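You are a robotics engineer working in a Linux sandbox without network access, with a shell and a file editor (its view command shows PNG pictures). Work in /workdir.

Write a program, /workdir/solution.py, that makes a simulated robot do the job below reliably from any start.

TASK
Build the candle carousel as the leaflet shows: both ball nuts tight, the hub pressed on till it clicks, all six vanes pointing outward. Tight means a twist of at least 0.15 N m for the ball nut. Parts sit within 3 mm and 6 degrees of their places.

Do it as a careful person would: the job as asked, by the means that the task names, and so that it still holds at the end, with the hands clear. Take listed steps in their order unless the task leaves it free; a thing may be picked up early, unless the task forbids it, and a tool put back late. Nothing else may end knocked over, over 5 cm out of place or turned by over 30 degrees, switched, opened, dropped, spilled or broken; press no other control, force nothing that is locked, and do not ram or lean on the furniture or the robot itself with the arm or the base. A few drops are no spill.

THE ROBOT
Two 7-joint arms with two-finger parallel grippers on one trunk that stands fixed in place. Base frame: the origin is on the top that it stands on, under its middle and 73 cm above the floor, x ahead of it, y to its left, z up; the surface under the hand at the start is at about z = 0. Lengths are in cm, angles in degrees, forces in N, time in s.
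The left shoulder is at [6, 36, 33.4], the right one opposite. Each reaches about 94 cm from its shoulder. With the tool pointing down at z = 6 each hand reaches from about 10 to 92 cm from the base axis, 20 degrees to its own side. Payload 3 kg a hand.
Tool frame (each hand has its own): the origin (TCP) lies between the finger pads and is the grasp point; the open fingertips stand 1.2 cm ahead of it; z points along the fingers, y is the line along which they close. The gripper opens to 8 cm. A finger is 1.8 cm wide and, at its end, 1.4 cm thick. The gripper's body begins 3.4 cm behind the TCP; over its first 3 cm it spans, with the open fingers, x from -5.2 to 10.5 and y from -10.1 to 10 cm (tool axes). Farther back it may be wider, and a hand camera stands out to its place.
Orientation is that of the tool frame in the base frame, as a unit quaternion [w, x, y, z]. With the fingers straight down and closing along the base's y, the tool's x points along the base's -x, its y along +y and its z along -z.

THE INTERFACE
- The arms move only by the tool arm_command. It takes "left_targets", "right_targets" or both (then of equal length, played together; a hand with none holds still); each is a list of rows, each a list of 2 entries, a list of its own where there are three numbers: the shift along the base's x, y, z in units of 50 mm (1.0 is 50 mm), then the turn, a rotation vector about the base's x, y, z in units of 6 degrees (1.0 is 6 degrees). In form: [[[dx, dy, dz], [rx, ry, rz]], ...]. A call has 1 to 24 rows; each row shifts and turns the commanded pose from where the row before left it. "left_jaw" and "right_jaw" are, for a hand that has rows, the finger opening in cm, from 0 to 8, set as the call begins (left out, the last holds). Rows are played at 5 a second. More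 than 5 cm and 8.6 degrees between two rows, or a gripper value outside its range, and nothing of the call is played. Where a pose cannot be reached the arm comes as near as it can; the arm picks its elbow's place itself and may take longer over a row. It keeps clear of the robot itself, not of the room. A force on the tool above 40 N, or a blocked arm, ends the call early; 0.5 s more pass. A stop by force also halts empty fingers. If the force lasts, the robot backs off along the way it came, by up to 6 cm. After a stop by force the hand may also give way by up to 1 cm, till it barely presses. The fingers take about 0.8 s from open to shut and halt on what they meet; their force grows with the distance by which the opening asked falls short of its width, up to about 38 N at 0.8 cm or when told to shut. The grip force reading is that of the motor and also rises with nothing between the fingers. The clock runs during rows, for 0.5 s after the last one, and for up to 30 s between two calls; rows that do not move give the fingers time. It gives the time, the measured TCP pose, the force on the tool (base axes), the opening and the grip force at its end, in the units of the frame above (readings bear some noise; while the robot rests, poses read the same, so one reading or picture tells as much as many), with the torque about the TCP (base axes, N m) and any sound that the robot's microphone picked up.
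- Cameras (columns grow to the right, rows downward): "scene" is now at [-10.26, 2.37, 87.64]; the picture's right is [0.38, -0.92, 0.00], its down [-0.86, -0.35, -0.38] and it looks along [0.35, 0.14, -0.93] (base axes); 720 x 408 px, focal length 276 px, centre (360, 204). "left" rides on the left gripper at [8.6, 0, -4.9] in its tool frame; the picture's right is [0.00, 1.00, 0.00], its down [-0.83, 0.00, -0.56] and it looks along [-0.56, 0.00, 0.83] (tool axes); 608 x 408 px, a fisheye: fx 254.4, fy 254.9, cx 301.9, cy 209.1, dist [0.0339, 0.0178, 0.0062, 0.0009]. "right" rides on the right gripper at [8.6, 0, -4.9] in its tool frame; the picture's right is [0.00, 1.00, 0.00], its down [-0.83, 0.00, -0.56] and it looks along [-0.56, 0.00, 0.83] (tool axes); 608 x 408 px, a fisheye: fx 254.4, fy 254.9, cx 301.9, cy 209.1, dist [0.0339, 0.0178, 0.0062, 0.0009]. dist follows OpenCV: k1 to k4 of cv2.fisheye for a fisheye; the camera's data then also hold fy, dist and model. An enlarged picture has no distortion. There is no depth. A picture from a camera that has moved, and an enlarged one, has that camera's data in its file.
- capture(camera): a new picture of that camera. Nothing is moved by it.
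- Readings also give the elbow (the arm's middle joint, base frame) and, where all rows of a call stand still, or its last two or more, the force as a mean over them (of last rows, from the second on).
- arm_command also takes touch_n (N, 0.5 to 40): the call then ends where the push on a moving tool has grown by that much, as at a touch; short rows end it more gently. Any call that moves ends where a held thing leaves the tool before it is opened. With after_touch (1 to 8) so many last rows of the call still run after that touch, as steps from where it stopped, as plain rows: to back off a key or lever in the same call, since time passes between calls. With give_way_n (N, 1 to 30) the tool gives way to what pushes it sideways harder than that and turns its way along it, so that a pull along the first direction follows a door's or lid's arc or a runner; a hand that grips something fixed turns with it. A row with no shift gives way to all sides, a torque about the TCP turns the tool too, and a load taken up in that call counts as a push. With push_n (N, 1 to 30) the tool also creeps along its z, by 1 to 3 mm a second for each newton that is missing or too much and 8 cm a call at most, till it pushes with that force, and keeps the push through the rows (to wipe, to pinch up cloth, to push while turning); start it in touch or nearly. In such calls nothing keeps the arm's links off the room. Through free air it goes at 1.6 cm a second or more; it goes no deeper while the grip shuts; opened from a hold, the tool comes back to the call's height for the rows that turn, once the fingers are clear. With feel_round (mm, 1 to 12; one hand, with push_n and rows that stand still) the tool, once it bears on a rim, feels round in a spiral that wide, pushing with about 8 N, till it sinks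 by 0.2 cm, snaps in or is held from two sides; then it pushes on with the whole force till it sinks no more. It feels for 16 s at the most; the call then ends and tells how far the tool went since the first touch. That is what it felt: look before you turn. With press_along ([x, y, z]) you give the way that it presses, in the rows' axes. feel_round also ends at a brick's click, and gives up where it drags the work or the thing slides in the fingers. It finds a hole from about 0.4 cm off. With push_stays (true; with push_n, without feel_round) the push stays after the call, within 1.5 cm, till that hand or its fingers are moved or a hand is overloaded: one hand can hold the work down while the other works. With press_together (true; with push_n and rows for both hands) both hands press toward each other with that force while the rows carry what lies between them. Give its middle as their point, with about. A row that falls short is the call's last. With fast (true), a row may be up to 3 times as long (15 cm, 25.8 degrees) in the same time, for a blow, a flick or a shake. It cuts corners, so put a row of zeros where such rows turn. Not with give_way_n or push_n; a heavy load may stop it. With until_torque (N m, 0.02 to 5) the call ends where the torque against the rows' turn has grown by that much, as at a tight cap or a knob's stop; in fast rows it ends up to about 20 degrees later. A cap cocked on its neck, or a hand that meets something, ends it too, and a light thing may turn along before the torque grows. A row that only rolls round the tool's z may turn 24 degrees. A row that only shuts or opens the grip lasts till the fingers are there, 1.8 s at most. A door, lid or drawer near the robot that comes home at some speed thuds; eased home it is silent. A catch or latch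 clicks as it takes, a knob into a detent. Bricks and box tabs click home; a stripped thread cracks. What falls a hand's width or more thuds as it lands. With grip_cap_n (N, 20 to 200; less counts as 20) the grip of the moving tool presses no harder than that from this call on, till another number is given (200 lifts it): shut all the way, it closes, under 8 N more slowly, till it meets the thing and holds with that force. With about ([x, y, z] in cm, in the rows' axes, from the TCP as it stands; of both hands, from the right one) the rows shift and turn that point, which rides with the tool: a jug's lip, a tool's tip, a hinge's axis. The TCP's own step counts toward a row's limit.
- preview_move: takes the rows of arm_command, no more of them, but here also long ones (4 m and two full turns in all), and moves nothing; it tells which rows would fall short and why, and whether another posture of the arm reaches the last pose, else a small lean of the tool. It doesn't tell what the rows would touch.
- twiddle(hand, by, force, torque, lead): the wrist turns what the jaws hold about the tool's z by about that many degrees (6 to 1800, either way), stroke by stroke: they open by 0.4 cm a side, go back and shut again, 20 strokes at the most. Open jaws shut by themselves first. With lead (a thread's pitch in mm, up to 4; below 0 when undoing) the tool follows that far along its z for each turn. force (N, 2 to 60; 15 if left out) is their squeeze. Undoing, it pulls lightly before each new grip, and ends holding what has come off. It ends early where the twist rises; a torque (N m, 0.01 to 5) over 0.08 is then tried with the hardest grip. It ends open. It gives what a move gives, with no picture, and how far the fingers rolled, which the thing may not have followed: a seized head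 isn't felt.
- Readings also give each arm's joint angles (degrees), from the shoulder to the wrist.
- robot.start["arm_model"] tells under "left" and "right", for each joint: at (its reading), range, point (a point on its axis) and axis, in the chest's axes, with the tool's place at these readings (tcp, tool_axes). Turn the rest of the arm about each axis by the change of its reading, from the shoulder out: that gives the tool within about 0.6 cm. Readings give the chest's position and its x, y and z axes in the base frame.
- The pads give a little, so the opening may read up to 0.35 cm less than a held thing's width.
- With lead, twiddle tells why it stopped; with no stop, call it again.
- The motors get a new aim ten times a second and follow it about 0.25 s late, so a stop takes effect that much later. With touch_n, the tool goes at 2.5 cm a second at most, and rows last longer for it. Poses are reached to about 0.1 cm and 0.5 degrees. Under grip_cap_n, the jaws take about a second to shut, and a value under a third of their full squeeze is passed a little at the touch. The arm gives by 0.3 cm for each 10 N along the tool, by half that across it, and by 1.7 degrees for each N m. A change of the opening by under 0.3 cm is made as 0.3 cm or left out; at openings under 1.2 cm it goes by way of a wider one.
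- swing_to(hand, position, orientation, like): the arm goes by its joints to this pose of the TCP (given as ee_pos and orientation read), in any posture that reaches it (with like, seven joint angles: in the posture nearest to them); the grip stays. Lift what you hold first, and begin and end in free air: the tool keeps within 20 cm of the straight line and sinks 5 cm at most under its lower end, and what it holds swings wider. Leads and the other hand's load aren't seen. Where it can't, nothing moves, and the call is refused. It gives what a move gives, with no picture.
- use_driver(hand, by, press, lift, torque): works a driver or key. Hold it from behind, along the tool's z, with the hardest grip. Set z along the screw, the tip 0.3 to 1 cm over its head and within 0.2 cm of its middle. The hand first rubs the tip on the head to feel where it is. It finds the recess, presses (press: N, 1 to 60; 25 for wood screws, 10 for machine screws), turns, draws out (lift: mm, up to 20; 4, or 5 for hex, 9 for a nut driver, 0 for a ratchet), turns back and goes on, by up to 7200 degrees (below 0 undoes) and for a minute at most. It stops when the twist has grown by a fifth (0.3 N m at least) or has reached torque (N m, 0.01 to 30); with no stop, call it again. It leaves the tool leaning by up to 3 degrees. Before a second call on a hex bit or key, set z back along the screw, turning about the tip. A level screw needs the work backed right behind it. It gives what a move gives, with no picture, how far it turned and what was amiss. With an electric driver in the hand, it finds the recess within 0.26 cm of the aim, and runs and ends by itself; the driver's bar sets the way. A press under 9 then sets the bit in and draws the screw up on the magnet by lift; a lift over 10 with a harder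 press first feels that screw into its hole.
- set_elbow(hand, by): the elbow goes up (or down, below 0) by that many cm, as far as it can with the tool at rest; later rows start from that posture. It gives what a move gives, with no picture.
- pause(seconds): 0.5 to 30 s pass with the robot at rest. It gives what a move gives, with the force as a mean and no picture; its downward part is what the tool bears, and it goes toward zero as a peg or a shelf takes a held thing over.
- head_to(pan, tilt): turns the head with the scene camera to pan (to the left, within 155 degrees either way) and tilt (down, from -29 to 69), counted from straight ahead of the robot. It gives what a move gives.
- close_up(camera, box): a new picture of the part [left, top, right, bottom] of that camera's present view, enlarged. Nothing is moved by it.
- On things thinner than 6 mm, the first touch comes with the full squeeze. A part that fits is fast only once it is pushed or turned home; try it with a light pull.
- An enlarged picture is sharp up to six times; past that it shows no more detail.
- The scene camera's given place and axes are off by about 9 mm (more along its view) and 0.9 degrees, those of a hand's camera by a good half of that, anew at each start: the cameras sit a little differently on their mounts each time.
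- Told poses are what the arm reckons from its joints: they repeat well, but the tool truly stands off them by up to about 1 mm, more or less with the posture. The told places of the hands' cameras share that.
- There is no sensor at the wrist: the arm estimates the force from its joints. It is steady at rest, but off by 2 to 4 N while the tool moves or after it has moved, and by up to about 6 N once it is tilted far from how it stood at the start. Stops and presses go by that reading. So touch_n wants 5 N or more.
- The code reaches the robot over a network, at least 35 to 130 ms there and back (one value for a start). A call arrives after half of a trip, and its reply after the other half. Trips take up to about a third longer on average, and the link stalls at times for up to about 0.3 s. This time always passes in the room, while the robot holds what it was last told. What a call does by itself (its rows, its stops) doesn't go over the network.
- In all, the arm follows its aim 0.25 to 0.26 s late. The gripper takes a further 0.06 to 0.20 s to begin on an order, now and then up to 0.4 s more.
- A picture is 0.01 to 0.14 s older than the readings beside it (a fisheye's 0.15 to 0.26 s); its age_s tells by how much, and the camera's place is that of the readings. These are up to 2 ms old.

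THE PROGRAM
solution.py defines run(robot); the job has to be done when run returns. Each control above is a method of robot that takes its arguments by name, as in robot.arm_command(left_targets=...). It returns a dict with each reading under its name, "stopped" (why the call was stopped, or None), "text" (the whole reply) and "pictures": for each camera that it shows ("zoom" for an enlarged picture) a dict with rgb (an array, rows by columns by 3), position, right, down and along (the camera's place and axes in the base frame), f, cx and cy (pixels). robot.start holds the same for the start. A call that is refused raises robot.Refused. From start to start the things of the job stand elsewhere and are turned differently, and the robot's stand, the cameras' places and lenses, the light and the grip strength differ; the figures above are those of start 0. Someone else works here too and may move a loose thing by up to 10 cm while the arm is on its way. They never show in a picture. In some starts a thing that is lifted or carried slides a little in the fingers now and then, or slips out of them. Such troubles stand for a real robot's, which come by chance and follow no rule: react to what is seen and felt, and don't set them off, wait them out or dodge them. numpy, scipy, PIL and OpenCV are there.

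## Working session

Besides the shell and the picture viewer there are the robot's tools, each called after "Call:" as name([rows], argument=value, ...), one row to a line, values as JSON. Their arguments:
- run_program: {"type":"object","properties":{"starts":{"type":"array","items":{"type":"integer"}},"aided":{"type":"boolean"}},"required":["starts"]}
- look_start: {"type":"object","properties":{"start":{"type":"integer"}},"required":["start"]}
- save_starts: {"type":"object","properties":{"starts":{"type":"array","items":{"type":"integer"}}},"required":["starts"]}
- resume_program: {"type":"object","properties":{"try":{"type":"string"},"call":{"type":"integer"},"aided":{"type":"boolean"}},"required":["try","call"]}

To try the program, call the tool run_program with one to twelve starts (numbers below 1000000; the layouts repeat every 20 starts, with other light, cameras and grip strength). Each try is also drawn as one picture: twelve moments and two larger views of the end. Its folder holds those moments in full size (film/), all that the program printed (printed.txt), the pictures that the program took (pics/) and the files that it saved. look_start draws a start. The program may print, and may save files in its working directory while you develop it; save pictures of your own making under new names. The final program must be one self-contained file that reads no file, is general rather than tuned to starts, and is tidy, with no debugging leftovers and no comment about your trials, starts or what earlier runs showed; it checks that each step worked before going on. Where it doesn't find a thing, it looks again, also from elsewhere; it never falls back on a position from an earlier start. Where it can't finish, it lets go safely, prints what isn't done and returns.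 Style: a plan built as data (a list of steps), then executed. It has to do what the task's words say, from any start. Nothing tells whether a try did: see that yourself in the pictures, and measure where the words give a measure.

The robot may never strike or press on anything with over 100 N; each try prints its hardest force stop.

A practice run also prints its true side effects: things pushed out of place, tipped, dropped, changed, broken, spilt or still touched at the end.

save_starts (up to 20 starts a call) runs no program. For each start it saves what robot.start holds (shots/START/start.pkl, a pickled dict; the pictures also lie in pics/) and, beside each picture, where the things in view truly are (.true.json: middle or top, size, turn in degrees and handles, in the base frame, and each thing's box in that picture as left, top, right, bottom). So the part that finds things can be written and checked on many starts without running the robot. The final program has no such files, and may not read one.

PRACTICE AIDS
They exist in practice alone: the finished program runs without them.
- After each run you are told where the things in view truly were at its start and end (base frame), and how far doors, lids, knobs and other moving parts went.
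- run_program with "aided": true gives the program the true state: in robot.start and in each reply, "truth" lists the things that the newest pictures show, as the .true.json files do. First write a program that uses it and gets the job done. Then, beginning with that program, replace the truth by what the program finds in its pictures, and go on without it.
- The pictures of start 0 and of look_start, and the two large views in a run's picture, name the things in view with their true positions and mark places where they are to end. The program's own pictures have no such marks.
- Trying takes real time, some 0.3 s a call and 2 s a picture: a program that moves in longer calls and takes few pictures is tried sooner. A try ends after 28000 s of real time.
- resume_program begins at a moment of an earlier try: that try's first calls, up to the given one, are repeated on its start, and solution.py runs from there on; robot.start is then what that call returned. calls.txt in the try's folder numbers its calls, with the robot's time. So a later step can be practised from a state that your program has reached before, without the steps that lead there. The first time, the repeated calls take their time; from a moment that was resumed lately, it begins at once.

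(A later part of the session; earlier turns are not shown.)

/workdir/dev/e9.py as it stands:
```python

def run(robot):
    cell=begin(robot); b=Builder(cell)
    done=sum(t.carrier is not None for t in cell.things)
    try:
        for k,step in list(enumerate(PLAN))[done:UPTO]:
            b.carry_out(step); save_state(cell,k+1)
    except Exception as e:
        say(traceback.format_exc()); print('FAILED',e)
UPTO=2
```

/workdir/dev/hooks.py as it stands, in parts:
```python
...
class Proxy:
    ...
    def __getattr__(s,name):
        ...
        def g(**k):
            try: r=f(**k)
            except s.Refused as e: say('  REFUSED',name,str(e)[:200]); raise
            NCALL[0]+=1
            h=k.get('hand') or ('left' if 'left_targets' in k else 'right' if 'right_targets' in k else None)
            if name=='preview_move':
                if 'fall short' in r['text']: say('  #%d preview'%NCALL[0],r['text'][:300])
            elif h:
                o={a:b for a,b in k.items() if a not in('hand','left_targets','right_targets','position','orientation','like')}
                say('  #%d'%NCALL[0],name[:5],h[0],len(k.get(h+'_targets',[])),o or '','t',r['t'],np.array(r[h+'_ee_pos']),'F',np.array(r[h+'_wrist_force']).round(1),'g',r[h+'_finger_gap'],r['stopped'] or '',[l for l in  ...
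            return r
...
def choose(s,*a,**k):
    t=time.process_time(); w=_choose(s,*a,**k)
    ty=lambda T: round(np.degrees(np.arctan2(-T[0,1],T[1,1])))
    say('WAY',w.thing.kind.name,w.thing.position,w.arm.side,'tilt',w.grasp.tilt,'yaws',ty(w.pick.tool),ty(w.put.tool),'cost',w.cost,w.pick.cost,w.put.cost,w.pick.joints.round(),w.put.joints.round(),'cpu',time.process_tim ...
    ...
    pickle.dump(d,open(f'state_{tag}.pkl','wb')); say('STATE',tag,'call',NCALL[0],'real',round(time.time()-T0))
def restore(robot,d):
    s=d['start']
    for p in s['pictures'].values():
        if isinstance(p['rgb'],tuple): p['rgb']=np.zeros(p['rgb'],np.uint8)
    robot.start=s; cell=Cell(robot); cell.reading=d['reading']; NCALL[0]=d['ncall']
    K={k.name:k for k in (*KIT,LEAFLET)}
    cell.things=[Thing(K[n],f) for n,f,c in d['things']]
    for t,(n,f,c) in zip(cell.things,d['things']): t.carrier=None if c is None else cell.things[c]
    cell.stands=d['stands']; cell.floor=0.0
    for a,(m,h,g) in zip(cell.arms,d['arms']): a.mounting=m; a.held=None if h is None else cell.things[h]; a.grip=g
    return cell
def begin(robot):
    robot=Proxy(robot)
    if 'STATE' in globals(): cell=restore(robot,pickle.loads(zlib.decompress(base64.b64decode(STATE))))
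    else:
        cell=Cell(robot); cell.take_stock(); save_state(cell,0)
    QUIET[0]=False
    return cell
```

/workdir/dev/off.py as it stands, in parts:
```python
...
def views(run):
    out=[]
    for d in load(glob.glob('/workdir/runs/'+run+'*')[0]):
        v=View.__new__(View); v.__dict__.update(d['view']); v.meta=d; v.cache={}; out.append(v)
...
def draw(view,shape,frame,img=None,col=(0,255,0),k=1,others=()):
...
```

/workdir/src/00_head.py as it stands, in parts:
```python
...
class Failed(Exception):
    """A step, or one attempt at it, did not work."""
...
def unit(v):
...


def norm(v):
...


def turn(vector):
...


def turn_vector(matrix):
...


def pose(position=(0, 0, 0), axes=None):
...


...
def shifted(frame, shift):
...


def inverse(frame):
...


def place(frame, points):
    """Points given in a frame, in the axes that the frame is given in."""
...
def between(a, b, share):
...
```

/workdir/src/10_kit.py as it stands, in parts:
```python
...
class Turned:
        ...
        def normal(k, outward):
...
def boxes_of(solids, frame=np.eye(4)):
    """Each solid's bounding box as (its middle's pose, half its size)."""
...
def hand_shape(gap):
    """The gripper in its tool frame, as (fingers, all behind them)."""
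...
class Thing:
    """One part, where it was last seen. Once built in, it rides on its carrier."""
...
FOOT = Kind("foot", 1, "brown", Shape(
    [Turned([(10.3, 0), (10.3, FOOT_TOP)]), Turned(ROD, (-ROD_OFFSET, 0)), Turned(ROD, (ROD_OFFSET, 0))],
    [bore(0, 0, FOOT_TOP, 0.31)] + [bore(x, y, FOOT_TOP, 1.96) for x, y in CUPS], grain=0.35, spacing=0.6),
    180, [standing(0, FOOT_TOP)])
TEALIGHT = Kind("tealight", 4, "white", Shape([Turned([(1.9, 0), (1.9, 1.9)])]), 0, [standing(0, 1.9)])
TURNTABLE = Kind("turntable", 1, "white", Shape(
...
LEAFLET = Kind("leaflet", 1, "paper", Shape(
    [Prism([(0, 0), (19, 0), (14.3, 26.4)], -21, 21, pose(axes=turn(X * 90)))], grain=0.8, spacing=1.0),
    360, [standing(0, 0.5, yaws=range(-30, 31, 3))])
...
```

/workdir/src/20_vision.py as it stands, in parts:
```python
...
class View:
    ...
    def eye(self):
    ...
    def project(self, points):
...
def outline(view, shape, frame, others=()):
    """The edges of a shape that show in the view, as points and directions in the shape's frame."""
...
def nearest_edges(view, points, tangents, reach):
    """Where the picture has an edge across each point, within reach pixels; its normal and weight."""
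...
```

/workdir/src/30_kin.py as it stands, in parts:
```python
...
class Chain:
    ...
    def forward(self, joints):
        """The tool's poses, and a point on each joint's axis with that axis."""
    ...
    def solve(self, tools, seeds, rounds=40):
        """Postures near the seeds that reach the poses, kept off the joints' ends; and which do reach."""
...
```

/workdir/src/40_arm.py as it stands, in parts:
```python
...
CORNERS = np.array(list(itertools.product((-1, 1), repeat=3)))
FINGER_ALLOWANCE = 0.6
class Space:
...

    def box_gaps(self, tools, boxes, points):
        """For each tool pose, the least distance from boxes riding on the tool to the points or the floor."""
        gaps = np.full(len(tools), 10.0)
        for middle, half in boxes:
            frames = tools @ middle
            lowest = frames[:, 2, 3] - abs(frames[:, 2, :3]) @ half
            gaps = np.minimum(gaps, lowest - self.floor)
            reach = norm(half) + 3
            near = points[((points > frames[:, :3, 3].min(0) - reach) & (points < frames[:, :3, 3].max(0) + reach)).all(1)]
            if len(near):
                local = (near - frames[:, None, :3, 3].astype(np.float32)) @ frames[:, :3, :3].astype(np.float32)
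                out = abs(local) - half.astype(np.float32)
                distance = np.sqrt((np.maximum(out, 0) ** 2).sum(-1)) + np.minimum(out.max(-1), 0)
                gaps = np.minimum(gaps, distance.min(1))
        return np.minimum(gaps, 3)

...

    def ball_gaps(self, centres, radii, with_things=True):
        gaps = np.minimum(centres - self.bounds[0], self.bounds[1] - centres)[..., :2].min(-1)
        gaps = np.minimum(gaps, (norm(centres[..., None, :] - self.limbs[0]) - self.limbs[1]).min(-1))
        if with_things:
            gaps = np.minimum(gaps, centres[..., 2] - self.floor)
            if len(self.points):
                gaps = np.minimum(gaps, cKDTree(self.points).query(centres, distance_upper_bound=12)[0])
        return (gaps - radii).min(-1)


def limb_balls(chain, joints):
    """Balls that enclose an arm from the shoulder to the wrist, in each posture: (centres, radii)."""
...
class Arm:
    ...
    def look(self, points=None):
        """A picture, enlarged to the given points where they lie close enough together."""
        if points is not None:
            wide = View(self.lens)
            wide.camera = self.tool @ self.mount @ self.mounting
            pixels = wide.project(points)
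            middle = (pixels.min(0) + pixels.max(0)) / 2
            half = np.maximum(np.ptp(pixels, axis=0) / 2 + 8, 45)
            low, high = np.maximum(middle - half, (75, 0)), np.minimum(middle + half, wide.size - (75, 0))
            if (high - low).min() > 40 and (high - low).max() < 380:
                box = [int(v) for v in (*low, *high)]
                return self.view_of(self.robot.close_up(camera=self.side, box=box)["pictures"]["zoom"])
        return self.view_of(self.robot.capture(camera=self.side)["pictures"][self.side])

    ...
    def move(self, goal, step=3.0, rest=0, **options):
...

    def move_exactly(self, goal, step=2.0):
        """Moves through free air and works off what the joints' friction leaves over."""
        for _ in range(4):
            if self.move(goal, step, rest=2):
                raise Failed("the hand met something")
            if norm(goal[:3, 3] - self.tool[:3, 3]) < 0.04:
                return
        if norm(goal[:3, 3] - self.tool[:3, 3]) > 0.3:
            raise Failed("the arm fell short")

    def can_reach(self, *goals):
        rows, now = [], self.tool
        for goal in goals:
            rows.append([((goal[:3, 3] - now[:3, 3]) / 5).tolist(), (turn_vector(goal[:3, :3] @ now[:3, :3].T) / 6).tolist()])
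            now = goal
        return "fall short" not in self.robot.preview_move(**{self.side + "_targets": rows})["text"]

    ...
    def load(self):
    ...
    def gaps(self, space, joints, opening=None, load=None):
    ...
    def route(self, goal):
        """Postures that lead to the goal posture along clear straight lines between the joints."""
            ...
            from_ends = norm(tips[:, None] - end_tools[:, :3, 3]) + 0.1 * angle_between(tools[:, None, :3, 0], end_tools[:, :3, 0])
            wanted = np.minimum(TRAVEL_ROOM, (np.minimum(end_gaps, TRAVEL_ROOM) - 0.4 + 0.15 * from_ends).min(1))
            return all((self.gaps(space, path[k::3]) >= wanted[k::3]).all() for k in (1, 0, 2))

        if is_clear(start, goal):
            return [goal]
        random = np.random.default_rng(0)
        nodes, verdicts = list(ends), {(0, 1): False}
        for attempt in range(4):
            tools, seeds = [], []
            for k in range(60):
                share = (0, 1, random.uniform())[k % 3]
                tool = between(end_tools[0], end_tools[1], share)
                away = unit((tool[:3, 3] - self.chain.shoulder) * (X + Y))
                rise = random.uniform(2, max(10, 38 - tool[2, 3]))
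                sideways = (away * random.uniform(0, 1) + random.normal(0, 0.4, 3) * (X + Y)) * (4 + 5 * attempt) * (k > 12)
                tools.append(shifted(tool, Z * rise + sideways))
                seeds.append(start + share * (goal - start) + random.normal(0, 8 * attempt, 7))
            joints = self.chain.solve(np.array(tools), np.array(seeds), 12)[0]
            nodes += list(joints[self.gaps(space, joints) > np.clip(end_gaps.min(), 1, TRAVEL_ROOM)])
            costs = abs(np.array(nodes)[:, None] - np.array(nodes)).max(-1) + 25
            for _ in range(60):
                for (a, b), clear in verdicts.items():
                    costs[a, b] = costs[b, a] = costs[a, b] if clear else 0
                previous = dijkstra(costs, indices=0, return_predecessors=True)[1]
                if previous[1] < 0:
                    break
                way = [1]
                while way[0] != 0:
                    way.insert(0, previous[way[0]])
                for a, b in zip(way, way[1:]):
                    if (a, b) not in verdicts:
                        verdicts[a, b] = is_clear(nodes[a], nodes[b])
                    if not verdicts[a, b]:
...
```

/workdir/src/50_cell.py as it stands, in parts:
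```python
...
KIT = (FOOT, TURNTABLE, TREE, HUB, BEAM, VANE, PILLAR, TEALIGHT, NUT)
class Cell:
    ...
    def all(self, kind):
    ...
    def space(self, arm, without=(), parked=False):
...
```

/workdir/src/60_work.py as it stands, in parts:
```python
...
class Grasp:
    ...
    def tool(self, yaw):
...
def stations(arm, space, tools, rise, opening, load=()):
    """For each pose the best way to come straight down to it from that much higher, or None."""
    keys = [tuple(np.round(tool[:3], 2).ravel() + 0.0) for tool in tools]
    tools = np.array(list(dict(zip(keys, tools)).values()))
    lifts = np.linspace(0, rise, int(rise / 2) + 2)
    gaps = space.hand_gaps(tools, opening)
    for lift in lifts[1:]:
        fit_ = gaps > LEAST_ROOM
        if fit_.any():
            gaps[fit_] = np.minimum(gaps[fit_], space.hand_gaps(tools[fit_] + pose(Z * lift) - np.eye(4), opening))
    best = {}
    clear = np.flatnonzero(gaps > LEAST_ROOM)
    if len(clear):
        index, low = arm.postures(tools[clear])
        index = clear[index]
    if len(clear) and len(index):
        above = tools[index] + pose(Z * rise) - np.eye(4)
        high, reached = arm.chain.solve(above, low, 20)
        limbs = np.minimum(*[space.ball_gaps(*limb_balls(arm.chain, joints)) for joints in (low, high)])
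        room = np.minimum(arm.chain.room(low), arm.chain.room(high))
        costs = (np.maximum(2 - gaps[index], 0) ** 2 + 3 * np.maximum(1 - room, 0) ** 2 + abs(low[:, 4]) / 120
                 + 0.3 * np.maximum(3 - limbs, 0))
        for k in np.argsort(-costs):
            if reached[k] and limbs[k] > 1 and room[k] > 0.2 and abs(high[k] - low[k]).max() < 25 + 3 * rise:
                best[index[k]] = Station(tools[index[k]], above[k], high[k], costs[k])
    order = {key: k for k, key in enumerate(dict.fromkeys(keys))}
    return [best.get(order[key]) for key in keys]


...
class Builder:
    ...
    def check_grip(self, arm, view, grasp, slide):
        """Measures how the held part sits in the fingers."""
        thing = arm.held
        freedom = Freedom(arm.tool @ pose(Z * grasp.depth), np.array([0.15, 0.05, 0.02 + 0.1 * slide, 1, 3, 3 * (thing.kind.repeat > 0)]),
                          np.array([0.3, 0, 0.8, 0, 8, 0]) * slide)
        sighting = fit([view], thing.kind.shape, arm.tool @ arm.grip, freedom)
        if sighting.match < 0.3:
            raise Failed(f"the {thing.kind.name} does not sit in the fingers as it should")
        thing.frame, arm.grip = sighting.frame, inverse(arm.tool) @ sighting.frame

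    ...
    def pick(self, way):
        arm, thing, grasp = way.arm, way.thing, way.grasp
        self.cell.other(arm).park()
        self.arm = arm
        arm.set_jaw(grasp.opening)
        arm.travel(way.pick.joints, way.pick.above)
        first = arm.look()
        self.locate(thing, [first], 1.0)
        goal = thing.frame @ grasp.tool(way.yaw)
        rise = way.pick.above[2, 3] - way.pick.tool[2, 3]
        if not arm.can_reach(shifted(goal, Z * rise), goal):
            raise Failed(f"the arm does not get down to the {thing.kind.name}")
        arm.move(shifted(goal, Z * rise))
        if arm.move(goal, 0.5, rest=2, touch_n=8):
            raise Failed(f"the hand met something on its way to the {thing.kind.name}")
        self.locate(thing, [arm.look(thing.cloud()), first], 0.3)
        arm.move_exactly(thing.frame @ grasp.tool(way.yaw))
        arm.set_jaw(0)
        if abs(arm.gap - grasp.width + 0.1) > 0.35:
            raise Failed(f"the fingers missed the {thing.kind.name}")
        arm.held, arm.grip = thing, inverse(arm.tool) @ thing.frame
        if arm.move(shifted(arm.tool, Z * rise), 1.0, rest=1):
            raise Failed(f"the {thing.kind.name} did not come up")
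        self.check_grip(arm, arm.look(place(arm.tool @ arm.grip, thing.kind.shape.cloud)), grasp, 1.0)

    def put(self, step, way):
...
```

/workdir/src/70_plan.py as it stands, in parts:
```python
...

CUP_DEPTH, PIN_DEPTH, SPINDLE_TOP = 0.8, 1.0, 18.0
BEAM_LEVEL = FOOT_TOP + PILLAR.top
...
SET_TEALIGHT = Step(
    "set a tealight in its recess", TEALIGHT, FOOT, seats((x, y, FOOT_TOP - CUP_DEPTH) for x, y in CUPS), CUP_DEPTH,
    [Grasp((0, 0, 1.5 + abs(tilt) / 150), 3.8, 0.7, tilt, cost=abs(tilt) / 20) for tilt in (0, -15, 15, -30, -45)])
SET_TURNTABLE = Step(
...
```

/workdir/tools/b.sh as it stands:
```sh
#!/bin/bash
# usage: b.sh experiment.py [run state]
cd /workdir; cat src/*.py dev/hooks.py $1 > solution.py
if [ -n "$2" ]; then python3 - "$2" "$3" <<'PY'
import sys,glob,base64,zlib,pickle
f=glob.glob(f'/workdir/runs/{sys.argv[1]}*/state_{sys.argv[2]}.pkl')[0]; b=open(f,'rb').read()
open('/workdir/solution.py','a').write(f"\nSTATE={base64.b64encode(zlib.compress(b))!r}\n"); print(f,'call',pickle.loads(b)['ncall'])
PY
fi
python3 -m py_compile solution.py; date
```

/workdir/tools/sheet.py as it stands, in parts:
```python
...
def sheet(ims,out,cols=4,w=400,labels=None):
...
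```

```bash
cd /workdir; cat > tools/ov.py <<'EOF'
# overlay fits: ov.py run cols width [view ids]
exec(open('/workdir/dev/off.py').read())
run=sorted(glob.glob('/workdir/runs/'+sys.argv[1]+'*'))[0]; V=views(run.split('/')[-1]); cols=int(sys.argv[2]); w=int(sys.argv[3])
K={k.name:k for k in (*KIT,LEAFLET)}
F=[]
try:
    with open(run+'/fits.pkl','rb') as f:
        while True: F.append(pickle.load(f))
except (EOFError,FileNotFoundError): pass
ids=eval(sys.argv[4]) if len(sys.argv)>4 else sorted({f['ids'][0] for f in F})
ims=[]
for i in ids:
    v=V[i]; img=v.rgb.copy()
    for f in F:
        if f['ids'][0]==i and f['name'] in K: img=draw(v,K[f['name']].shape,f['frame'],img,(255,0,255) if f['match']>0.3 else (255,0,0),1,[Thing(K[n],fr) for n,fr in f['others']])
    ims.append(img)
sheet(ims,'/tmp/a.png',cols,w,[str(i) for i in ids])
EOF
sed -n '/STATE/,$p' runs/012_start3/log.txt; python3 tools/ov.py 012 3 600
```

```text
STATE 0 call 43 real 75
WAY tealight [21.85 -9.98  0.07] left tilt 0 yaws 0 53 cost 1.65 0.11 1.44 [ 71.  21.   0. 139.   0.  20.  71.] [ 49.  19.   0. 142.   0.  19. 102.] cpu 3.56
  #44 arm_c l 2 {'left_jaw': 5.199999999999999} t 63.8 [31.28  5.13 33.52] F [-1.   0.1 -0.5] g 5.19  
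  #45 swing l 0  t 65.8 [23.21 -8.61 28.17] F [-0.3  1.3 -0.3] g 5.19  
  #46 swing l 0  t 67.5 [ 21.85 -10.01   5.75] F [0.1 0.5 1.2] g 5.19  
  fit tealight [16] m 0.73 [ 21.81 -10.12  -0.17] d [-0.04 -0.14 -0.24] [-0.  -0.1  0. ] lean 0.08
  #50 arm_c l 1  t 69.7 [ 21.76 -10.06   5.49] F [0.7 0.5 0.1] g 5.19  
  #51 arm_c l 9 {'touch_n': 8} t 72.1 [ 21.87 -10.17   2.09] F [ 0.5 -0.2  0.9] g 5.19  
  fit tealight [17, 16] m 0.56 [ 21.84 -10.11  -0.15] d [0.02 0.01 0.02] [ 0.  0. -0.] lean 0.05
  #53 arm_c l 3  t 73.5 [ 21.89 -10.11   2.06] F [-0.3 -0.2 -0.6] g 5.19  
  #54 arm_c l 3  t 74.8 [ 21.81 -10.11   2.06] F [ 0.3  0.2 -0.6] g 5.19  
  #55 arm_c l 2 {'left_jaw': 0.0} t 76.0 [ 21.82 -10.11   2.05] F [ 0.2  0.1 -0.5] g 3.65  
  #56 arm_c l 5  t 77.6 [ 21.79 -10.06   5.58] F [ 0.4  0.4 -1. ] g 3.65  
  fit tealight [18] m 0.62 [ 22.07 -10.07   3.18] d [ 0.26 -0.   -0.2 ] [ 0.1 -0.2  0. ] lean 0.25
Traceback (most recent call last):
  File "solution.py", line 1511, in run
    b.carry_out(step); save_state(cell,k+1)
    ~~~~~~~~~~~^^^^^^
  File "solution.py", line 1397, in carry_out
    self.put(step, way)
    ~~~~~~~~^^^^^^^^^^^
  File "solution.py", line 1375, in put
    arm.travel(way.put.joints, way.put.above)
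    ~~~~~~~~~~^^^^^^^^^^^^^^^^^^^^^^^^^^^^^^^
  File "solution.py", line 1032, in travel
    for via in self.route(goal):
               ~~~~~~~~~~^^^^^^
  File "solution.py", line 1027, in route
    raise Failed("there is no clear way for the arm")
<run_path>.Failed: there is no clear way for the arm
```

View /tmp/a.png

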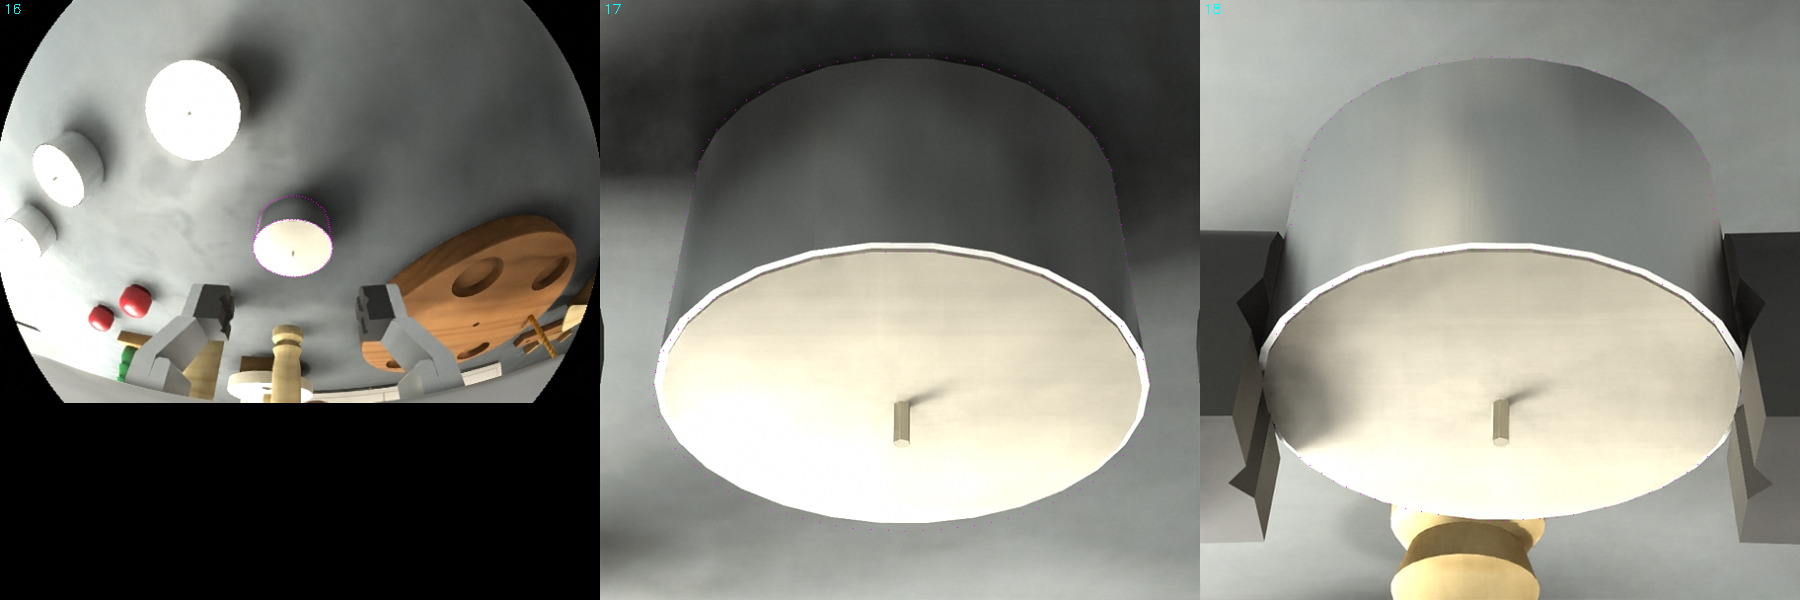

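```bash
cd /workdir; cat >> dev/off.py <<'EOF'
def fits(run):
    F=[]
    try:
        with open(glob.glob('/workdir/runs/'+run+'*')[0]+'/fits.pkl','rb') as f:
            while True: F.append(pickle.load(f))
    except EOFError: return F
def dimfit(vs,shape,frame,free=(1,1,1,0,0,0,1,1,0),others=(),reaches=(10,8,6,4,3,2)):
    """pose + radial %, vertical %, y-extra %"""
    from scipy.optimize import least_squares
    free=np.array(free,bool); x=np.zeros(9)
    def W(x,p): return place(pose(frame[:3,3]+x[:3],turn(x[3:6])@frame[:3,:3]),p*(1+np.array([x[6],x[6]+x[8],x[7]])/100))
    for reach in reaches:
        fd=[]
        for v in vs:
            p,t=outline(v,shape,pose(frame[:3,3]+x[:3],turn(x[3:6])@frame[:3,:3]),others)
            if len(p)>5: fd.append((v,p,*nearest_edges(v,W(x,p),t@frame[:3,:3].T,reach if v.dist is None else min(reach,3))))
        def res(z):
            y=x.copy(); y[free]=z
            return np.concatenate([np.sum((v.project(W(y,p))-px)*n,1)*np.sqrt(w) for v,p,px,n,w in fd])
        r=least_squares(res,x[free],loss='cauchy',f_scale=reach/5); x[free]=r.x
    return frame[:3,3]+x[:3],x[3:6],x[6:],np.median(abs(r.fun))
def getcell(run,state):
    class R: Refused=Exception
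    d=pickle.load(open(glob.glob(f'/workdir/runs/{run}*/state_{state}.pkl')[0],'rb'))
    src=open('/workdir/dev/hooks.py').read(); ns=dict(globals(),NCALL=[0]); exec(src[src.index('def restore'):src.index('def begin')],ns)
    return ns['restore'](R(),d)
EOF
python3 - <<'EOF'
exec(open('/workdir/dev/off.py').read())
V=views('012'); F=fits('012')
print(dimfit([V[16],V[17]],TEALIGHT.shape,F[1]['frame']))
print(dimfit([V[16],V[17]]+[v for v in V[8:16] if v.dist is not None and not setattr(v,'camera',v.told@inverse(V[16].told)@V[16].camera)],TEALIGHT.shape,F[1]['frame']))
c=getcell('012',0); print(c.left.mounting[:3,3],c.all(FOOT)[0].position)
vs=[v for v in V[8:17] if v.meta['side']=='left']
for v in vs: v.camera=v.told@c.left.mounting
print(dimfit(vs,FOOT.shape,c.all(FOOT)[0].frame,(1,1,1,0,0,1,1,1,0)))
print(dimfit(vs[-1:],FOOT.shape,c.all(FOOT)[0].frame,(1,1,1,0,0,1,0,0,0)))
EOF
```

```text
(array([ 21.89, -10.12,  -0.15]), array([0., 0., 0.]), array([ 0.61, -5.53,  0.  ]), np.float64(0.27401572466263113))
(array([ 21.74, -10.11,  -0.03]), array([0., 0., 0.]), array([-1.15, -7.18,  0.  ]), np.float64(0.4437188520629333))
[ 0.37 -0.03  0.24] [31.61  5.43 -0.1 ]
(array([31.61,  5.43, -0.09]), array([0.  , 0.  , 0.01]), array([ 0.04, -0.63,  0.  ]), np.float64(0.28177270810232585))
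(array([31.7 ,  5.36, -0.13]), array([ 0.  ,  0.  , -0.06]), array([0., 0., 0.]), np.float64(0.26263973280179975))
```

```bash
cd /workdir; sed -i 's/Shape(\[Turned(\[(1.9, 0), (1.9, 1.9)\])\]), 0, \[standing(0, 1.9)\]/Shape([Turned([(1.895, 0), (1.895, 1.8)])]), 0, [standing(0, 1.8)]/' src/10_kit.py
python3 - <<'EOF'
exec(open('/workdir/dev/off.py').read())
c=getcell('012',0); b=Builder(c); w=b.choose(SET_TEALIGHT); a=w.arm
c.reading=dict(c.reading); c.reading['left_joint angles']=w.pick.joints; c.reading['left_finger_gap']=3.65
a.held=w.thing; a.grip=inverse(w.grasp.tool(w.yaw))
sp=c.space(a); print(w.put.above[:3,3],a.gaps(sp,np.array([w.pick.joints,w.put.joints])))
for base in (w.pick,w.put):
    T=np.array([shifted(base.above,Z*z) for z in range(0,20,2)]); J,ok=a.chain.solve(T,base.joints); print(a.gaps(sp,J),ok.all(), sp.ball_gaps(*limb_balls(a.chain,J)))
EOF
```

```text
[37.24  0.36  6.1 ] [3.   1.88]
[3. 3. 3. 3. 3. 3. 3. 3. 3. 3.] True [5.32 5.61 5.56 5.75 5.97 5.97 6.18 6.34 6.37 6.62]
[1.88 2.3  2.74 3.   3.   3.   3.   3.   3.   3.  ] True [15.39 15.53 15.76 15.94 16.2  16.54 16.93 17.37 16.95 16.25]
```

```bash
cd /workdir; python3 - <<'EOF'
exec(open('/workdir/dev/off.py').read())
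c=getcell('012',0); b=Builder(c); w=b.choose(SET_TEALIGHT); a=w.arm
c.reading=dict(c.reading); c.reading['left_joint angles']=w.pick.joints; c.reading['left_finger_gap']=3.65
a.held=w.thing; a.grip=inverse(w.grasp.tool(w.yaw))
sp=c.space(a)
t=time.time()
try: print(a.route(w.put.joints))
except Failed as e: print(e)
print(time.time()-t)
for p in (w.pick,w.put):
    T=np.array([shifted(p.above,Z*z) for z in (0,22)]); J,ok=a.chain.solve(T,p.joints)
    path=J[0]+np.linspace(0,1,12)[:,None]*(J[1]-J[0]); print(a.gaps(sp,path),a.chain.forward(path)[0][:,0,3])
EOF
```

```text
there is no clear way for the arm
10.381068229675293
[3. 3. 3. 3. 3. 3. 3. 3. 3. 3. 3. 3.] [21.85 22.01 22.14 22.23 22.3  22.33 22.34 22.3  22.24 22.14 22.01 21.85]
[1.88 2.54 3.   3.   3.   3.   3.   3.   3.   3.   3.   3.  ] [37.24 37.57 37.84 38.04 38.18 38.25 38.25 38.19 38.05 37.85 37.58 37.24]
```

```bash
cd /workdir; python3 - <<'EOF'
p='/workdir/src/40_arm.py'; s=open(p).read()
a=s.index("        for attempt in range(4):\n            tools, seeds = [], []"); b=s.index("            joints = self.chain.solve(np.array(tools)")
s=s[:a]+'''        for attempt in range(6):
            tools, seeds = [], []
            for k in range(40 if attempt else 10):
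                share = (0, 1, random.uniform())[k % (3 if attempt else 2)]
                tool = between(end_tools[0], end_tools[1], share)
                away = unit((tool[:3, 3] - self.chain.shoulder) * (X + Y))
                rise = random.uniform(2, max(10, 42 - tool[2, 3])) if attempt else 6.5 * (k // 2 + 1)
                sideways = (away * random.uniform(0, 1) + random.normal(0, 0.4, 3) * (X + Y)) * 5 * attempt
                tools.append(shifted(tool, Z * rise + sideways))
                seeds.append(start + share * (goal - start) + random.normal(0, 6 * attempt, 7))
'''+s[b:]
s=s.replace('''            for _ in range(60):
                for (a, b), clear in verdicts.items():
                    costs[a, b] = costs[b, a] = costs[a, b] if clear else 0
                previous = dijkstra(costs, indices=0, return_predecessors=True)[1]
''','''            for _ in range(80):
                setbacks = np.zeros(len(nodes))
                for (a, b), clear in verdicts.items():
                    costs[a, b] = costs[b, a] = costs[a, b] if clear else 0
                    setbacks[[a, b]] += 0 if clear else 8
                setbacks[:2] = 0
                previous = dijkstra(costs + (costs > 0) * setbacks, indices=0, return_predecessors=True)[1]
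''')
a=s.index("    def box_gaps("); b=s.index("    def ball_gaps(")
s=s[:a]+'''    def box_gaps(self, tools, boxes, points, level=None):
        """For each tool pose, the least distance from boxes riding on the tool to the points or the floor.
        Where a level is given for each pose, what lies under it does not count."""
        gaps = np.full(len(tools), 3.0)
        for middle, half in boxes:
            frames = tools @ middle
            if level is None:
                gaps = np.minimum(gaps, frames[:, 2, 3] - abs(frames[:, 2, :3]) @ half - self.floor)
            reach = abs(frames[:, :3, :3]) @ half + 3
            low, high = (frames[:, :3, 3] - reach).min(0), (frames[:, :3, 3] + reach).max(0)
            near = points[((points > low) & (points < high)).all(1)]
            if len(near):
                local = (near - frames[:, None, :3, 3].astype(np.float32)) @ frames[:, :3, :3].astype(np.float32)
                out = abs(local) - half.astype(np.float32)
                distance = np.sqrt((np.maximum(out, 0) ** 2).sum(-1)) + np.minimum(out.max(-1), 0)
                if level is not None:
                    distance[near[:, 2] < level[:, None]] = 3
                gaps = np.minimum(gaps, distance.min(1))
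        return gaps

    def hand_gaps(self, tools, opening, load=(), at_work=False):
        """The hand's room at each tool pose. Fingers are meant to come closer than its body, and at work
        their tips go down to just over whatever they work on."""
        fingers, body = hand_shape(opening)
        tips = place(fingers[0].frame, fingers[0].corners)
        gaps = []
        for some in np.array_split(tools, -(-len(tools) // 24)):
            level = some[:, 2, 3] + (some[:, 2, :3] @ tips.T).min(1) - 0.05 if at_work else None
            gaps.append(np.minimum.reduce([
                self.box_gaps(some, boxes_of(fingers), self.points, level) + FINGER_ALLOWANCE,
                self.box_gaps(some, boxes_of(body) + list(load), self.points),
                self.box_gaps(some, boxes_of(body[:3]), self.base) + FINGER_ALLOWANCE]))
        corners = np.vstack([place(middle, CORNERS * half) for middle, half in boxes_of(body)])
        corners = corners @ tools[:, :3, :3].transpose(0, 2, 1) + tools[:, None, :3, 3]
        return np.minimum(np.concatenate(gaps), self.ball_gaps(corners, 0, False))

'''+s[b:]
open(p,'w').write(s)
p='/workdir/src/60_work.py'; s=open(p).read()
s=s.replace("gaps = space.hand_gaps(tools, opening)\n","gaps = space.hand_gaps(tools, opening, at_work=True)\n").replace("pose(Z * lift) - np.eye(4), opening))","pose(Z * lift) - np.eye(4), opening, at_work=True))")
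open(p,'w').write(s)
EOF
sed -i 's/1.5 + abs(tilt) \/ 150/1.45 + abs(tilt) \/ 150/' src/70_plan.py
python3 - <<'EOF'
exec(open('/workdir/dev/off.py').read())
c=getcell('012',0); b=Builder(c); t=time.time(); w=b.choose(SET_TEALIGHT); a=w.arm; print(w.cost,time.time()-t)
c.reading=dict(c.reading); c.reading['left_joint angles']=w.pick.joints; c.reading['left_finger_gap']=3.65
a.held=w.thing; a.grip=inverse(w.grasp.tool(w.yaw))
t=time.time()
try: print(a.chain.forward(np.array(a.route(w.put.joints)))[0][:,:3,3])
except Failed as e: print(e)
print(time.time()-t)
EOF
sed -i 's/UPTO=2/UPTO=5/' dev/e9.py; tools/b.sh dev/e9.py 012 0
```

```text
0.16675899718123172 0.5224390029907227
[[21.85 -9.98 38.22]
 [38.3   9.    6.05]]
0.5613553524017334
/workdir/runs/012_start3/state_0.pkl call 43
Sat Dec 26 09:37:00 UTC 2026
```

Call:
resume_program(try="012_start3", call=43)

```text
start 3: the program ran to its end; ended at 103 s after 46 calls; force stops 0; side effects: carousel candle is still touched; picture: runs/013_start3/film.png
truly, at the start (base frame, cm): carousel foot middle [31.6, 5.5, 7.4], turned -97.0 degrees; tall tealight middle [21.9, -10.1, 1.0], turned -84.0 degrees; tall tealight middle [15.1, -13.7, 1.0], turned -111.0 degrees; tall tealight middle [17.4, -22.4, 1.0], turned -119.0 degrees; tall tealight middle [22.1, -30.4, 1.0], turned -79.0 degrees; turntable with spindle middle [42.5, -13.0, 9.3], turned -90.0 degrees; turned tree middle [39.0, -22.7, 3.5], turned -90.0 degrees; turned pillar middle [33.6, -10.8, 5.3], turned -100.0 degrees; turned tree middle [39.0, -28.3, 3.5], turned -90.0 degrees; turned pillar middle [28.9, -15.9, 5.3], turned -77.0 degrees; cross beam middle [42.0, 30.3, 0.5], turned -82.0 degrees; wooden vane middle [24.5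, 39.9, 1.9], turned -90.0 degrees; wooden vane middle [29.7, 39.9, 1.9], turned -90.0 degrees; wooden vane middle [34.9, 39.9, 1.9], turned -90.0 degrees; wooden vane middle [24.5, 25.9, 1.9], turned -90.0 degrees; wooden vane middle [29.7, 25.9, 1.9], turned -90.0 degrees
truly, at the end (base frame, cm): carousel foot middle [31.6, 5.5, 7.4], turned -96.0 degrees; tall tealight middle [38.2, 9.2, 2.2], turned -76.0 degrees; tall tealight middle [15.1, -13.7, 1.0], turned -111.0 degrees; tall tealight middle [17.4, -22.7, 4.5], turned -119.0 degrees; tall tealight middle [22.1, -30.4, 1.0], turned -79.0 degrees; turntable with spindle middle [42.5, -13.0, 9.3], turned -90.0 degrees; turned tree middle [39.0, -22.7, 3.5], turned -90.0 degrees; turned pillar middle [33.6, -10.8, 5.3], turned -100.0 degrees; turned tree middle [39.0, -28.3, 3.5], turned -90.0 degrees; turned pillar middle [28.9, -15.9, 5.3], turned -77.0 degrees; cross beam middle [42.0, 30.3, 0.5], turned -82.0 degrees; wooden vane middle [24.5, 39.9, 1.9], turned -90.0 degrees; wooden vane middle [29.7, 39.9, 1.9], turned -90.0 degrees; wooden vane middle [34.9, 39.9, 1.9], turned -90.0 degrees; wooden vane middle [24.5, 25.9, 1.9], turned -90.0 degrees; wooden vane middle [29.7, 25.9, 1.9], turned -90.0 degrees
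FAILED the tealight does not sit in the fingers as it should
```

```bash
cd /workdir; grep -v '^    ' runs/013_start3/log.txt | cut -c1-190; python3 tools/ov.py 013 4 450 '[3,4,5,8]'
```

```text
WAY tealight [21.85 -9.98  0.07] left tilt 0 yaws -15 -7 cost 0.17 0.0 0.06 [ 71.  21.   0. 139.   0.  20.  56.] [ 40.  14.   0. 151.   0.  14.  33.] cpu 0.61
  #44 arm_c l 2 {'left_jaw': 5.199999999999999} t 49.1 [31.28  5.15 33.53] F [-1.   0.1 -0.4] g 5.19  
  #45 swing l 0  t 50.8 [30.12 -3.48 20.99] F [0.4 0.5 1.7] g 5.19  
  #46 swing l 0  t 52.3 [21.86 -9.99  5.74] F [0.7 0.4 1.3] g 5.19  
  fit tealight [0] m 0.83 [ 21.82 -10.14  -0.07] d [-0.03 -0.15 -0.14] [-0.  -0.2  0. ] lean 0.15
  #50 arm_c l 1  t 54.6 [ 21.86 -10.1    5.59] F [ 0.5 -0.2  0.8] g 5.19  
  #51 arm_c l 10 {'touch_n': 8} t 57.2 [ 21.78 -10.11   2.08] F [ 0.1 -0.5  0.3] g 5.19  
  fit tealight [1, 0] m 0.81 [ 21.88 -10.14  -0.14] d [ 0.06 -0.   -0.07] [ 0.  -0.1  0. ] lean 0.26
  #53 arm_c l 3  t 58.7 [ 21.81 -10.12   2.03] F [ 0.6 -0.5 -0.3] g 5.19  
  #54 arm_c l 3  t 59.9 [ 21.92 -10.21   2.01] F [ 0.7 -0.1  0. ] g 5.19  
  #55 arm_c l 3  t 61.1 [ 21.82 -10.1    2.  ] F [ 0.6 -1.  -0.4] g 5.19  
  #56 arm_c l 3  t 62.4 [ 21.93 -10.11   2.02] F [ 0.9 -0.7 -0.3] g 5.19  
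  #57 arm_c l 2 {'left_jaw': 0.0} t 63.6 [ 21.93 -10.11   2.01] F [ 0.6 -0.5  0.3] g 3.68  
  #58 arm_c l 5  t 65.2 [ 21.91 -10.15   5.52] F [ 0.2  0.4 -1.3] g 3.68  
  fit tealight [2] m 0.84 [ 21.95 -10.15   3.4 ] d [0.09 0.03 0.03] [ 0.1 -0.1 -0. ] lean 0.38
  #60 swing l 0  t 67.8 [ 21.93 -10.21  25.04] F [ 0.2 -0.4 -1.7] g 3.68  
  #61 swing l 0  t 69.4 [38.33  9.02 19.08] F [ 0.2 -0.9 -0.4] g 3.68  
  #62 swing l 0  t 70.8 [38.28  9.02  6.08] F [-0.4  0.2  0.6] g 3.68  
  fit tealight [3] m 0.83 [38.25  8.98  3.9 ] d [-0.08 -0.01 -0.04] [ 0.2 -0.4  0. ] lean 0.65
  fit foot [3] m 0.9 [31.61  5.57 -0.27] d [ 0.    0.14 -0.17] [ 0.1 -0.1 -0. ] lean 0.11
  #65 arm_c l 4  t 73.8 [38.37  9.13  4.29] F [-0.2 -0.2  0.3] g 3.68  
  fit tealight [4] m 0.86 [38.32  9.14  2.19] d [0.01 0.03 0.06] [ 0.3  1.2 -0. ] lean 1.18
  fit foot [4, 3] m 0.85 [31.62  5.57 -0.26] d [0. 0. 0.] [ 0.  -0.1 -0. ] lean 0.18
  #67 arm_c l 3  t 75.3 [38.36  9.13  4.13] F [0.6 0.3 0.1] g 3.68  
  #68 arm_c l 3  t 76.5 [38.31  9.12  4.11] F [0.7 0.1 0.8] g 3.68  
  #69 arm_c l 8 {'touch_n': 7} t 78.7 [38.29  9.16  3.35] F [0.5 0.4 0.5] g 3.68  
  #70 arm_c l 6 {'touch_n': 7} t 80.4 [38.34  9.15  3.29] F [0.8 0.  1.6] g 3.68 stopped in row 6 (left hand): the force on the tool changed by as much as was asked; the commanded pose now l
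  #71 arm_c l 2 {'left_jaw': 4.6} t 81.7 [38.27  9.16  3.29] F [0.5 0.  0.5] g 4.58  
  #72 arm_c l 5  t 83.2 [38.24  9.15  6.77] F [ 0.2 -0.6  0.4] g 4.58  
  fit tealight [5] m 0.95 [38.27  9.18  1.08] d [-0.08  0.03 -0.11] [0.  0.1 0. ] lean 0.19
STATE 1 call 73 real 87
WAY tealight [ 17.34 -22.27  -0.07] left tilt 0 yaws -165 173 cost 0.41 0.21 0.07 [ 79.  33.   0. 117.   0.  30. -86.] [  61.   12.   -0.  157.   -1.   11. -126.] cpu 0.39
  #74 arm_c l 2 {'left_jaw': 5.199999999999999} t 85.1 [38.25  9.15  6.76] F [ 0.2 -0.6  0.4] g 5.18  
  #75 swing l 0  t 88.2 [ 28.03 -13.08  38.67] F [-0.3  0.   0.1] g 5.18  
  #76 swing l 0  t 90.3 [ 17.34 -22.25   5.57] F [1.1 0.3 0.7] g 5.18  
  fit tealight [6] m 0.79 [ 17.3  -22.67  -0.17] d [-0.04 -0.4  -0.11] [ 0.  -0.1  0. ] lean 0.08
  #80 arm_c l 1  t 92.5 [ 17.3  -22.71   5.47] F [ 0.7 -0.4  1. ] g 5.18  
  #81 arm_c l 9 {'touch_n': 8} t 95.0 [ 17.29 -22.63   1.98] F [ 0.3 -0.7 -0.8] g 5.18  
  fit tealight [7, 6] m 0.62 [ 17.3  -22.68  -0.11] d [ 0.   -0.01  0.06] [ 0.2 -0.   0. ] lean 0.22
  #83 arm_c l 3  t 96.5 [ 17.29 -22.63   1.99] F [ 0.3 -0.8 -0.8] g 5.18  
  #84 arm_c l 3  t 97.7 [ 17.31 -22.71   2.08] F [ 0.3 -0.6 -2. ] g 5.18  
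  #85 arm_c l 3  t 98.9 [ 17.3  -22.71   2.08] F [-0.8 -0.3 -1.2] g 5.18  
  #86 arm_c l 3  t 100.2 [ 17.32 -22.74   1.96] F [-0.5 -0.4 -0.7] g 5.18  
  #87 arm_c l 2 {'left_jaw': 0.0} t 101.4 [ 17.32 -22.74   1.96] F [-0.5 -0.4 -0.7] g 3.68  
  #88 arm_c l 5  t 103.0 [ 17.26 -22.71   5.53] F [-0.3  0.2 -1.2] g 3.68  
  fit tealight [8] m 0.1 [ 17.34 -22.63   3.42] d [ 0.09  0.02 -0.04] [0.  0.6 0. ] lean 0.56
Traceback (most recent call last):
  File "solution.py", line 1521, in run
  File "solution.py", line 1406, in carry_out
  File "solution.py", line 1374, in pick
  File "solution.py", line 1346, in check_grip
<run_path>.Failed: the tealight does not sit in the fingers as it should
```

View /tmp/a.png

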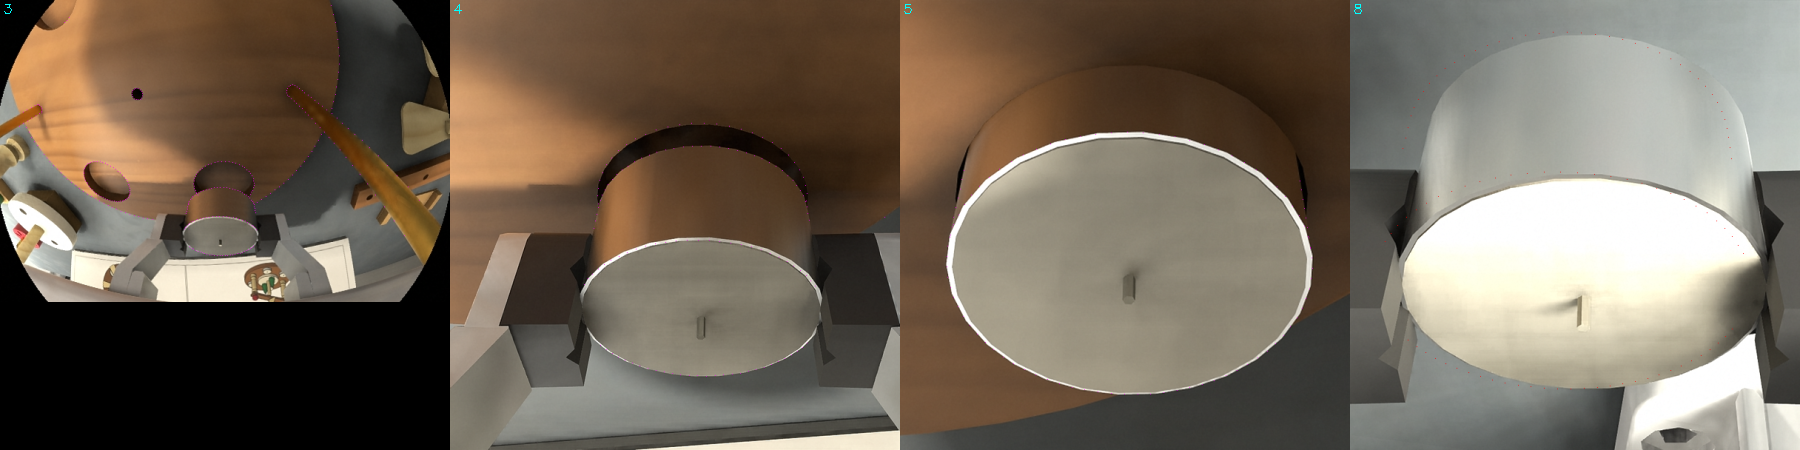

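```bash
cd /workdir; grep -o 'stopped in row 6.*' runs/013_start3/log.txt; python3 - <<'EOF'
p='/workdir/src/40_arm.py'; s=open(p).read()
a=s.index("    def move_exactly("); b=s.index("    def can_reach(")
s=s[:a]+'''    def move_exactly(self, goal, within=0.05):
        """Moves a short way through free air and works off what the joints' friction leaves over."""
        for share in (1.0, 0.7, 0.6):
            miss = goal[:3, 3] - self.tool[:3, 3]
            if norm(miss * (1, 1, 0.5)) < within and norm(turn_vector(goal[:3, :3] @ self.tool[:3, :3].T)) < 0.3:
                return
            if self.move(between(self.tool, goal, share), 1.0, rest=2):
                raise Failed("the hand met something")
        if norm(goal[:3, 3] - self.tool[:3, 3]) > 0.3:
            raise Failed("the arm fell short")

'''+s[b:]
s=s.replace("half = np.maximum(np.ptp(pixels, axis=0) / 2 + 8, 45)","half = np.maximum(np.ptp(pixels, axis=0) / 2 + 8, (100, 80))")
open(p,'w').write(s)
p='/workdir/src/60_work.py'; s=open(p).read()
s=s.replace("arm.move_exactly(thing.frame @ grasp.tool(way.yaw))","arm.move_exactly(thing.frame @ grasp.tool(way.yaw), 0.09)")
s=s.replace("""        arm.held, arm.grip = thing, inverse(arm.tool) @ thing.frame
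""","""        arm.held, arm.grip = thing, inverse(arm.tool) @ thing.frame
        arm.grip = shifted(arm.grip, -Y * place(arm.grip, grasp.point)[1])
""")
s=s.replace("np.array([0.3, 0, 0.8, 0, 8, 0]) * slide)","np.array([0.3, 0.15, 0.8, 0, 8, 0]) * slide)")
open(p,'w').write(s)
EOF
sed -i 's/CUP_DEPTH, PIN_DEPTH, SPINDLE_TOP = 0.8/CUP_DEPTH, PIN_DEPTH, SPINDLE_TOP = 0.7/; s/1.45 + abs(tilt) \/ 150/1.4 + abs(tilt) \/ 150/' src/70_plan.py
sed -i "s/r\['stopped'\] or ''/(r['stopped'] or '')[8:80]/" dev/hooks.py
cat > tools/l.sh <<'EOF'
#!/bin/bash
# brief log: l.sh run [pattern]
cat /workdir/runs/$1*/log.txt | grep -v '^    ' | grep -v -e ' swing ' -e '^  File' | sed 's/  */ /g; s/\[ /[/g; s/arm_c //; s/00000000[0-9]*//g; s/99999999[0-9]*/9/g' | cut -c1-${2:-170}
EOF
chmod +x tools/l.sh; sed -i 's/UPTO=5/UPTO=7/' dev/e9.py; tools/b.sh dev/e9.py 012 0
```

```text
stopped in row 6 (left hand): the force on the tool changed by as much as was asked; the commanded pose now lies on the row's line, as far along as the tool got 
/workdir/runs/012_start3/state_0.pkl call 43
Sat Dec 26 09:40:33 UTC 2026
```

Call:
resume_program(try="012_start3", call=43)

```text
start 3: the program ran to its end; ended at 124 s after 60 calls; force stops 0; side effects: none; picture: runs/014_start3/film.png
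truly, at the start (base frame, cm): carousel foot middle [31.6, 5.5, 7.4], turned -97.0 degrees; tall tealight middle [21.9, -10.1, 1.0], turned -84.0 degrees; tall tealight middle [15.1, -13.7, 1.0], turned -111.0 degrees; tall tealight middle [17.4, -22.4, 1.0], turned -119.0 degrees; tall tealight middle [22.1, -30.4, 1.0], turned -79.0 degrees; turntable with spindle middle [42.5, -13.0, 9.3], turned -90.0 degrees; turned tree middle [39.0, -22.7, 3.5], turned -90.0 degrees; turned pillar middle [33.6, -10.8, 5.3], turned -100.0 degrees; turned tree middle [39.0, -28.3, 3.5], turned -90.0 degrees; turned pillar middle [28.9, -15.9, 5.3], turned -77.0 degrees; cross beam middle [42.0, 30.3, 0.5], turned -82.0 degrees; wooden vane middle [24.5, 39.9, 1.9], turned -90.0 degrees; wooden vane middle [29.7, 39.9, 1.9], turned -90.0 degrees; wooden vane middle [34.9, 39.9, 1.9], turned -90.0 degrees; wooden vane middle [24.5, 25.9, 1.9], turned -90.0 degrees; wooden vane middle [29.7, 25.9, 1.9], turned -90.0 degrees
truly, at the end (base frame, cm): carousel foot middle [31.5, 5.4, 7.4], turned -96.0 degrees; tall tealight middle [38.2, 9.0, 2.2], turned -76.0 degrees; tall tealight middle [10.1, -11.9, 1.0], turned -115.0 degrees; tall tealight middle [25.0, 1.7, 2.2], turned -140.0 degrees; tall tealight middle [22.1, -30.4, 1.0], turned -79.0 degrees; turntable with spindle middle [42.5, -13.0, 9.3], turned -90.0 degrees; turned tree middle [39.0, -22.7, 3.5], turned -90.0 degrees; turned pillar middle [33.6, -10.8, 5.3], turned -100.0 degrees; turned tree middle [39.0, -28.3, 3.5], turned -90.0 degrees; turned pillar middle [28.9, -15.9, 5.3], turned -77.0 degrees; cross beam middle [42.0, 30.3, 0.5], turned -82.0 degrees; wooden vane middle [24.5, 39.9, 1.9], turned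 -90.0 degrees; wooden vane middle [29.7, 39.9, 1.9], turned -90.0 degrees; wooden vane middle [34.9, 39.9, 1.9], turned -90.0 degrees; wooden vane middle [24.5, 25.9, 1.9], turned -90.0 degrees; wooden vane middle [29.7, 25.9, 1.9], turned -90.0 degrees
FAILED the tealight is not where it was
```

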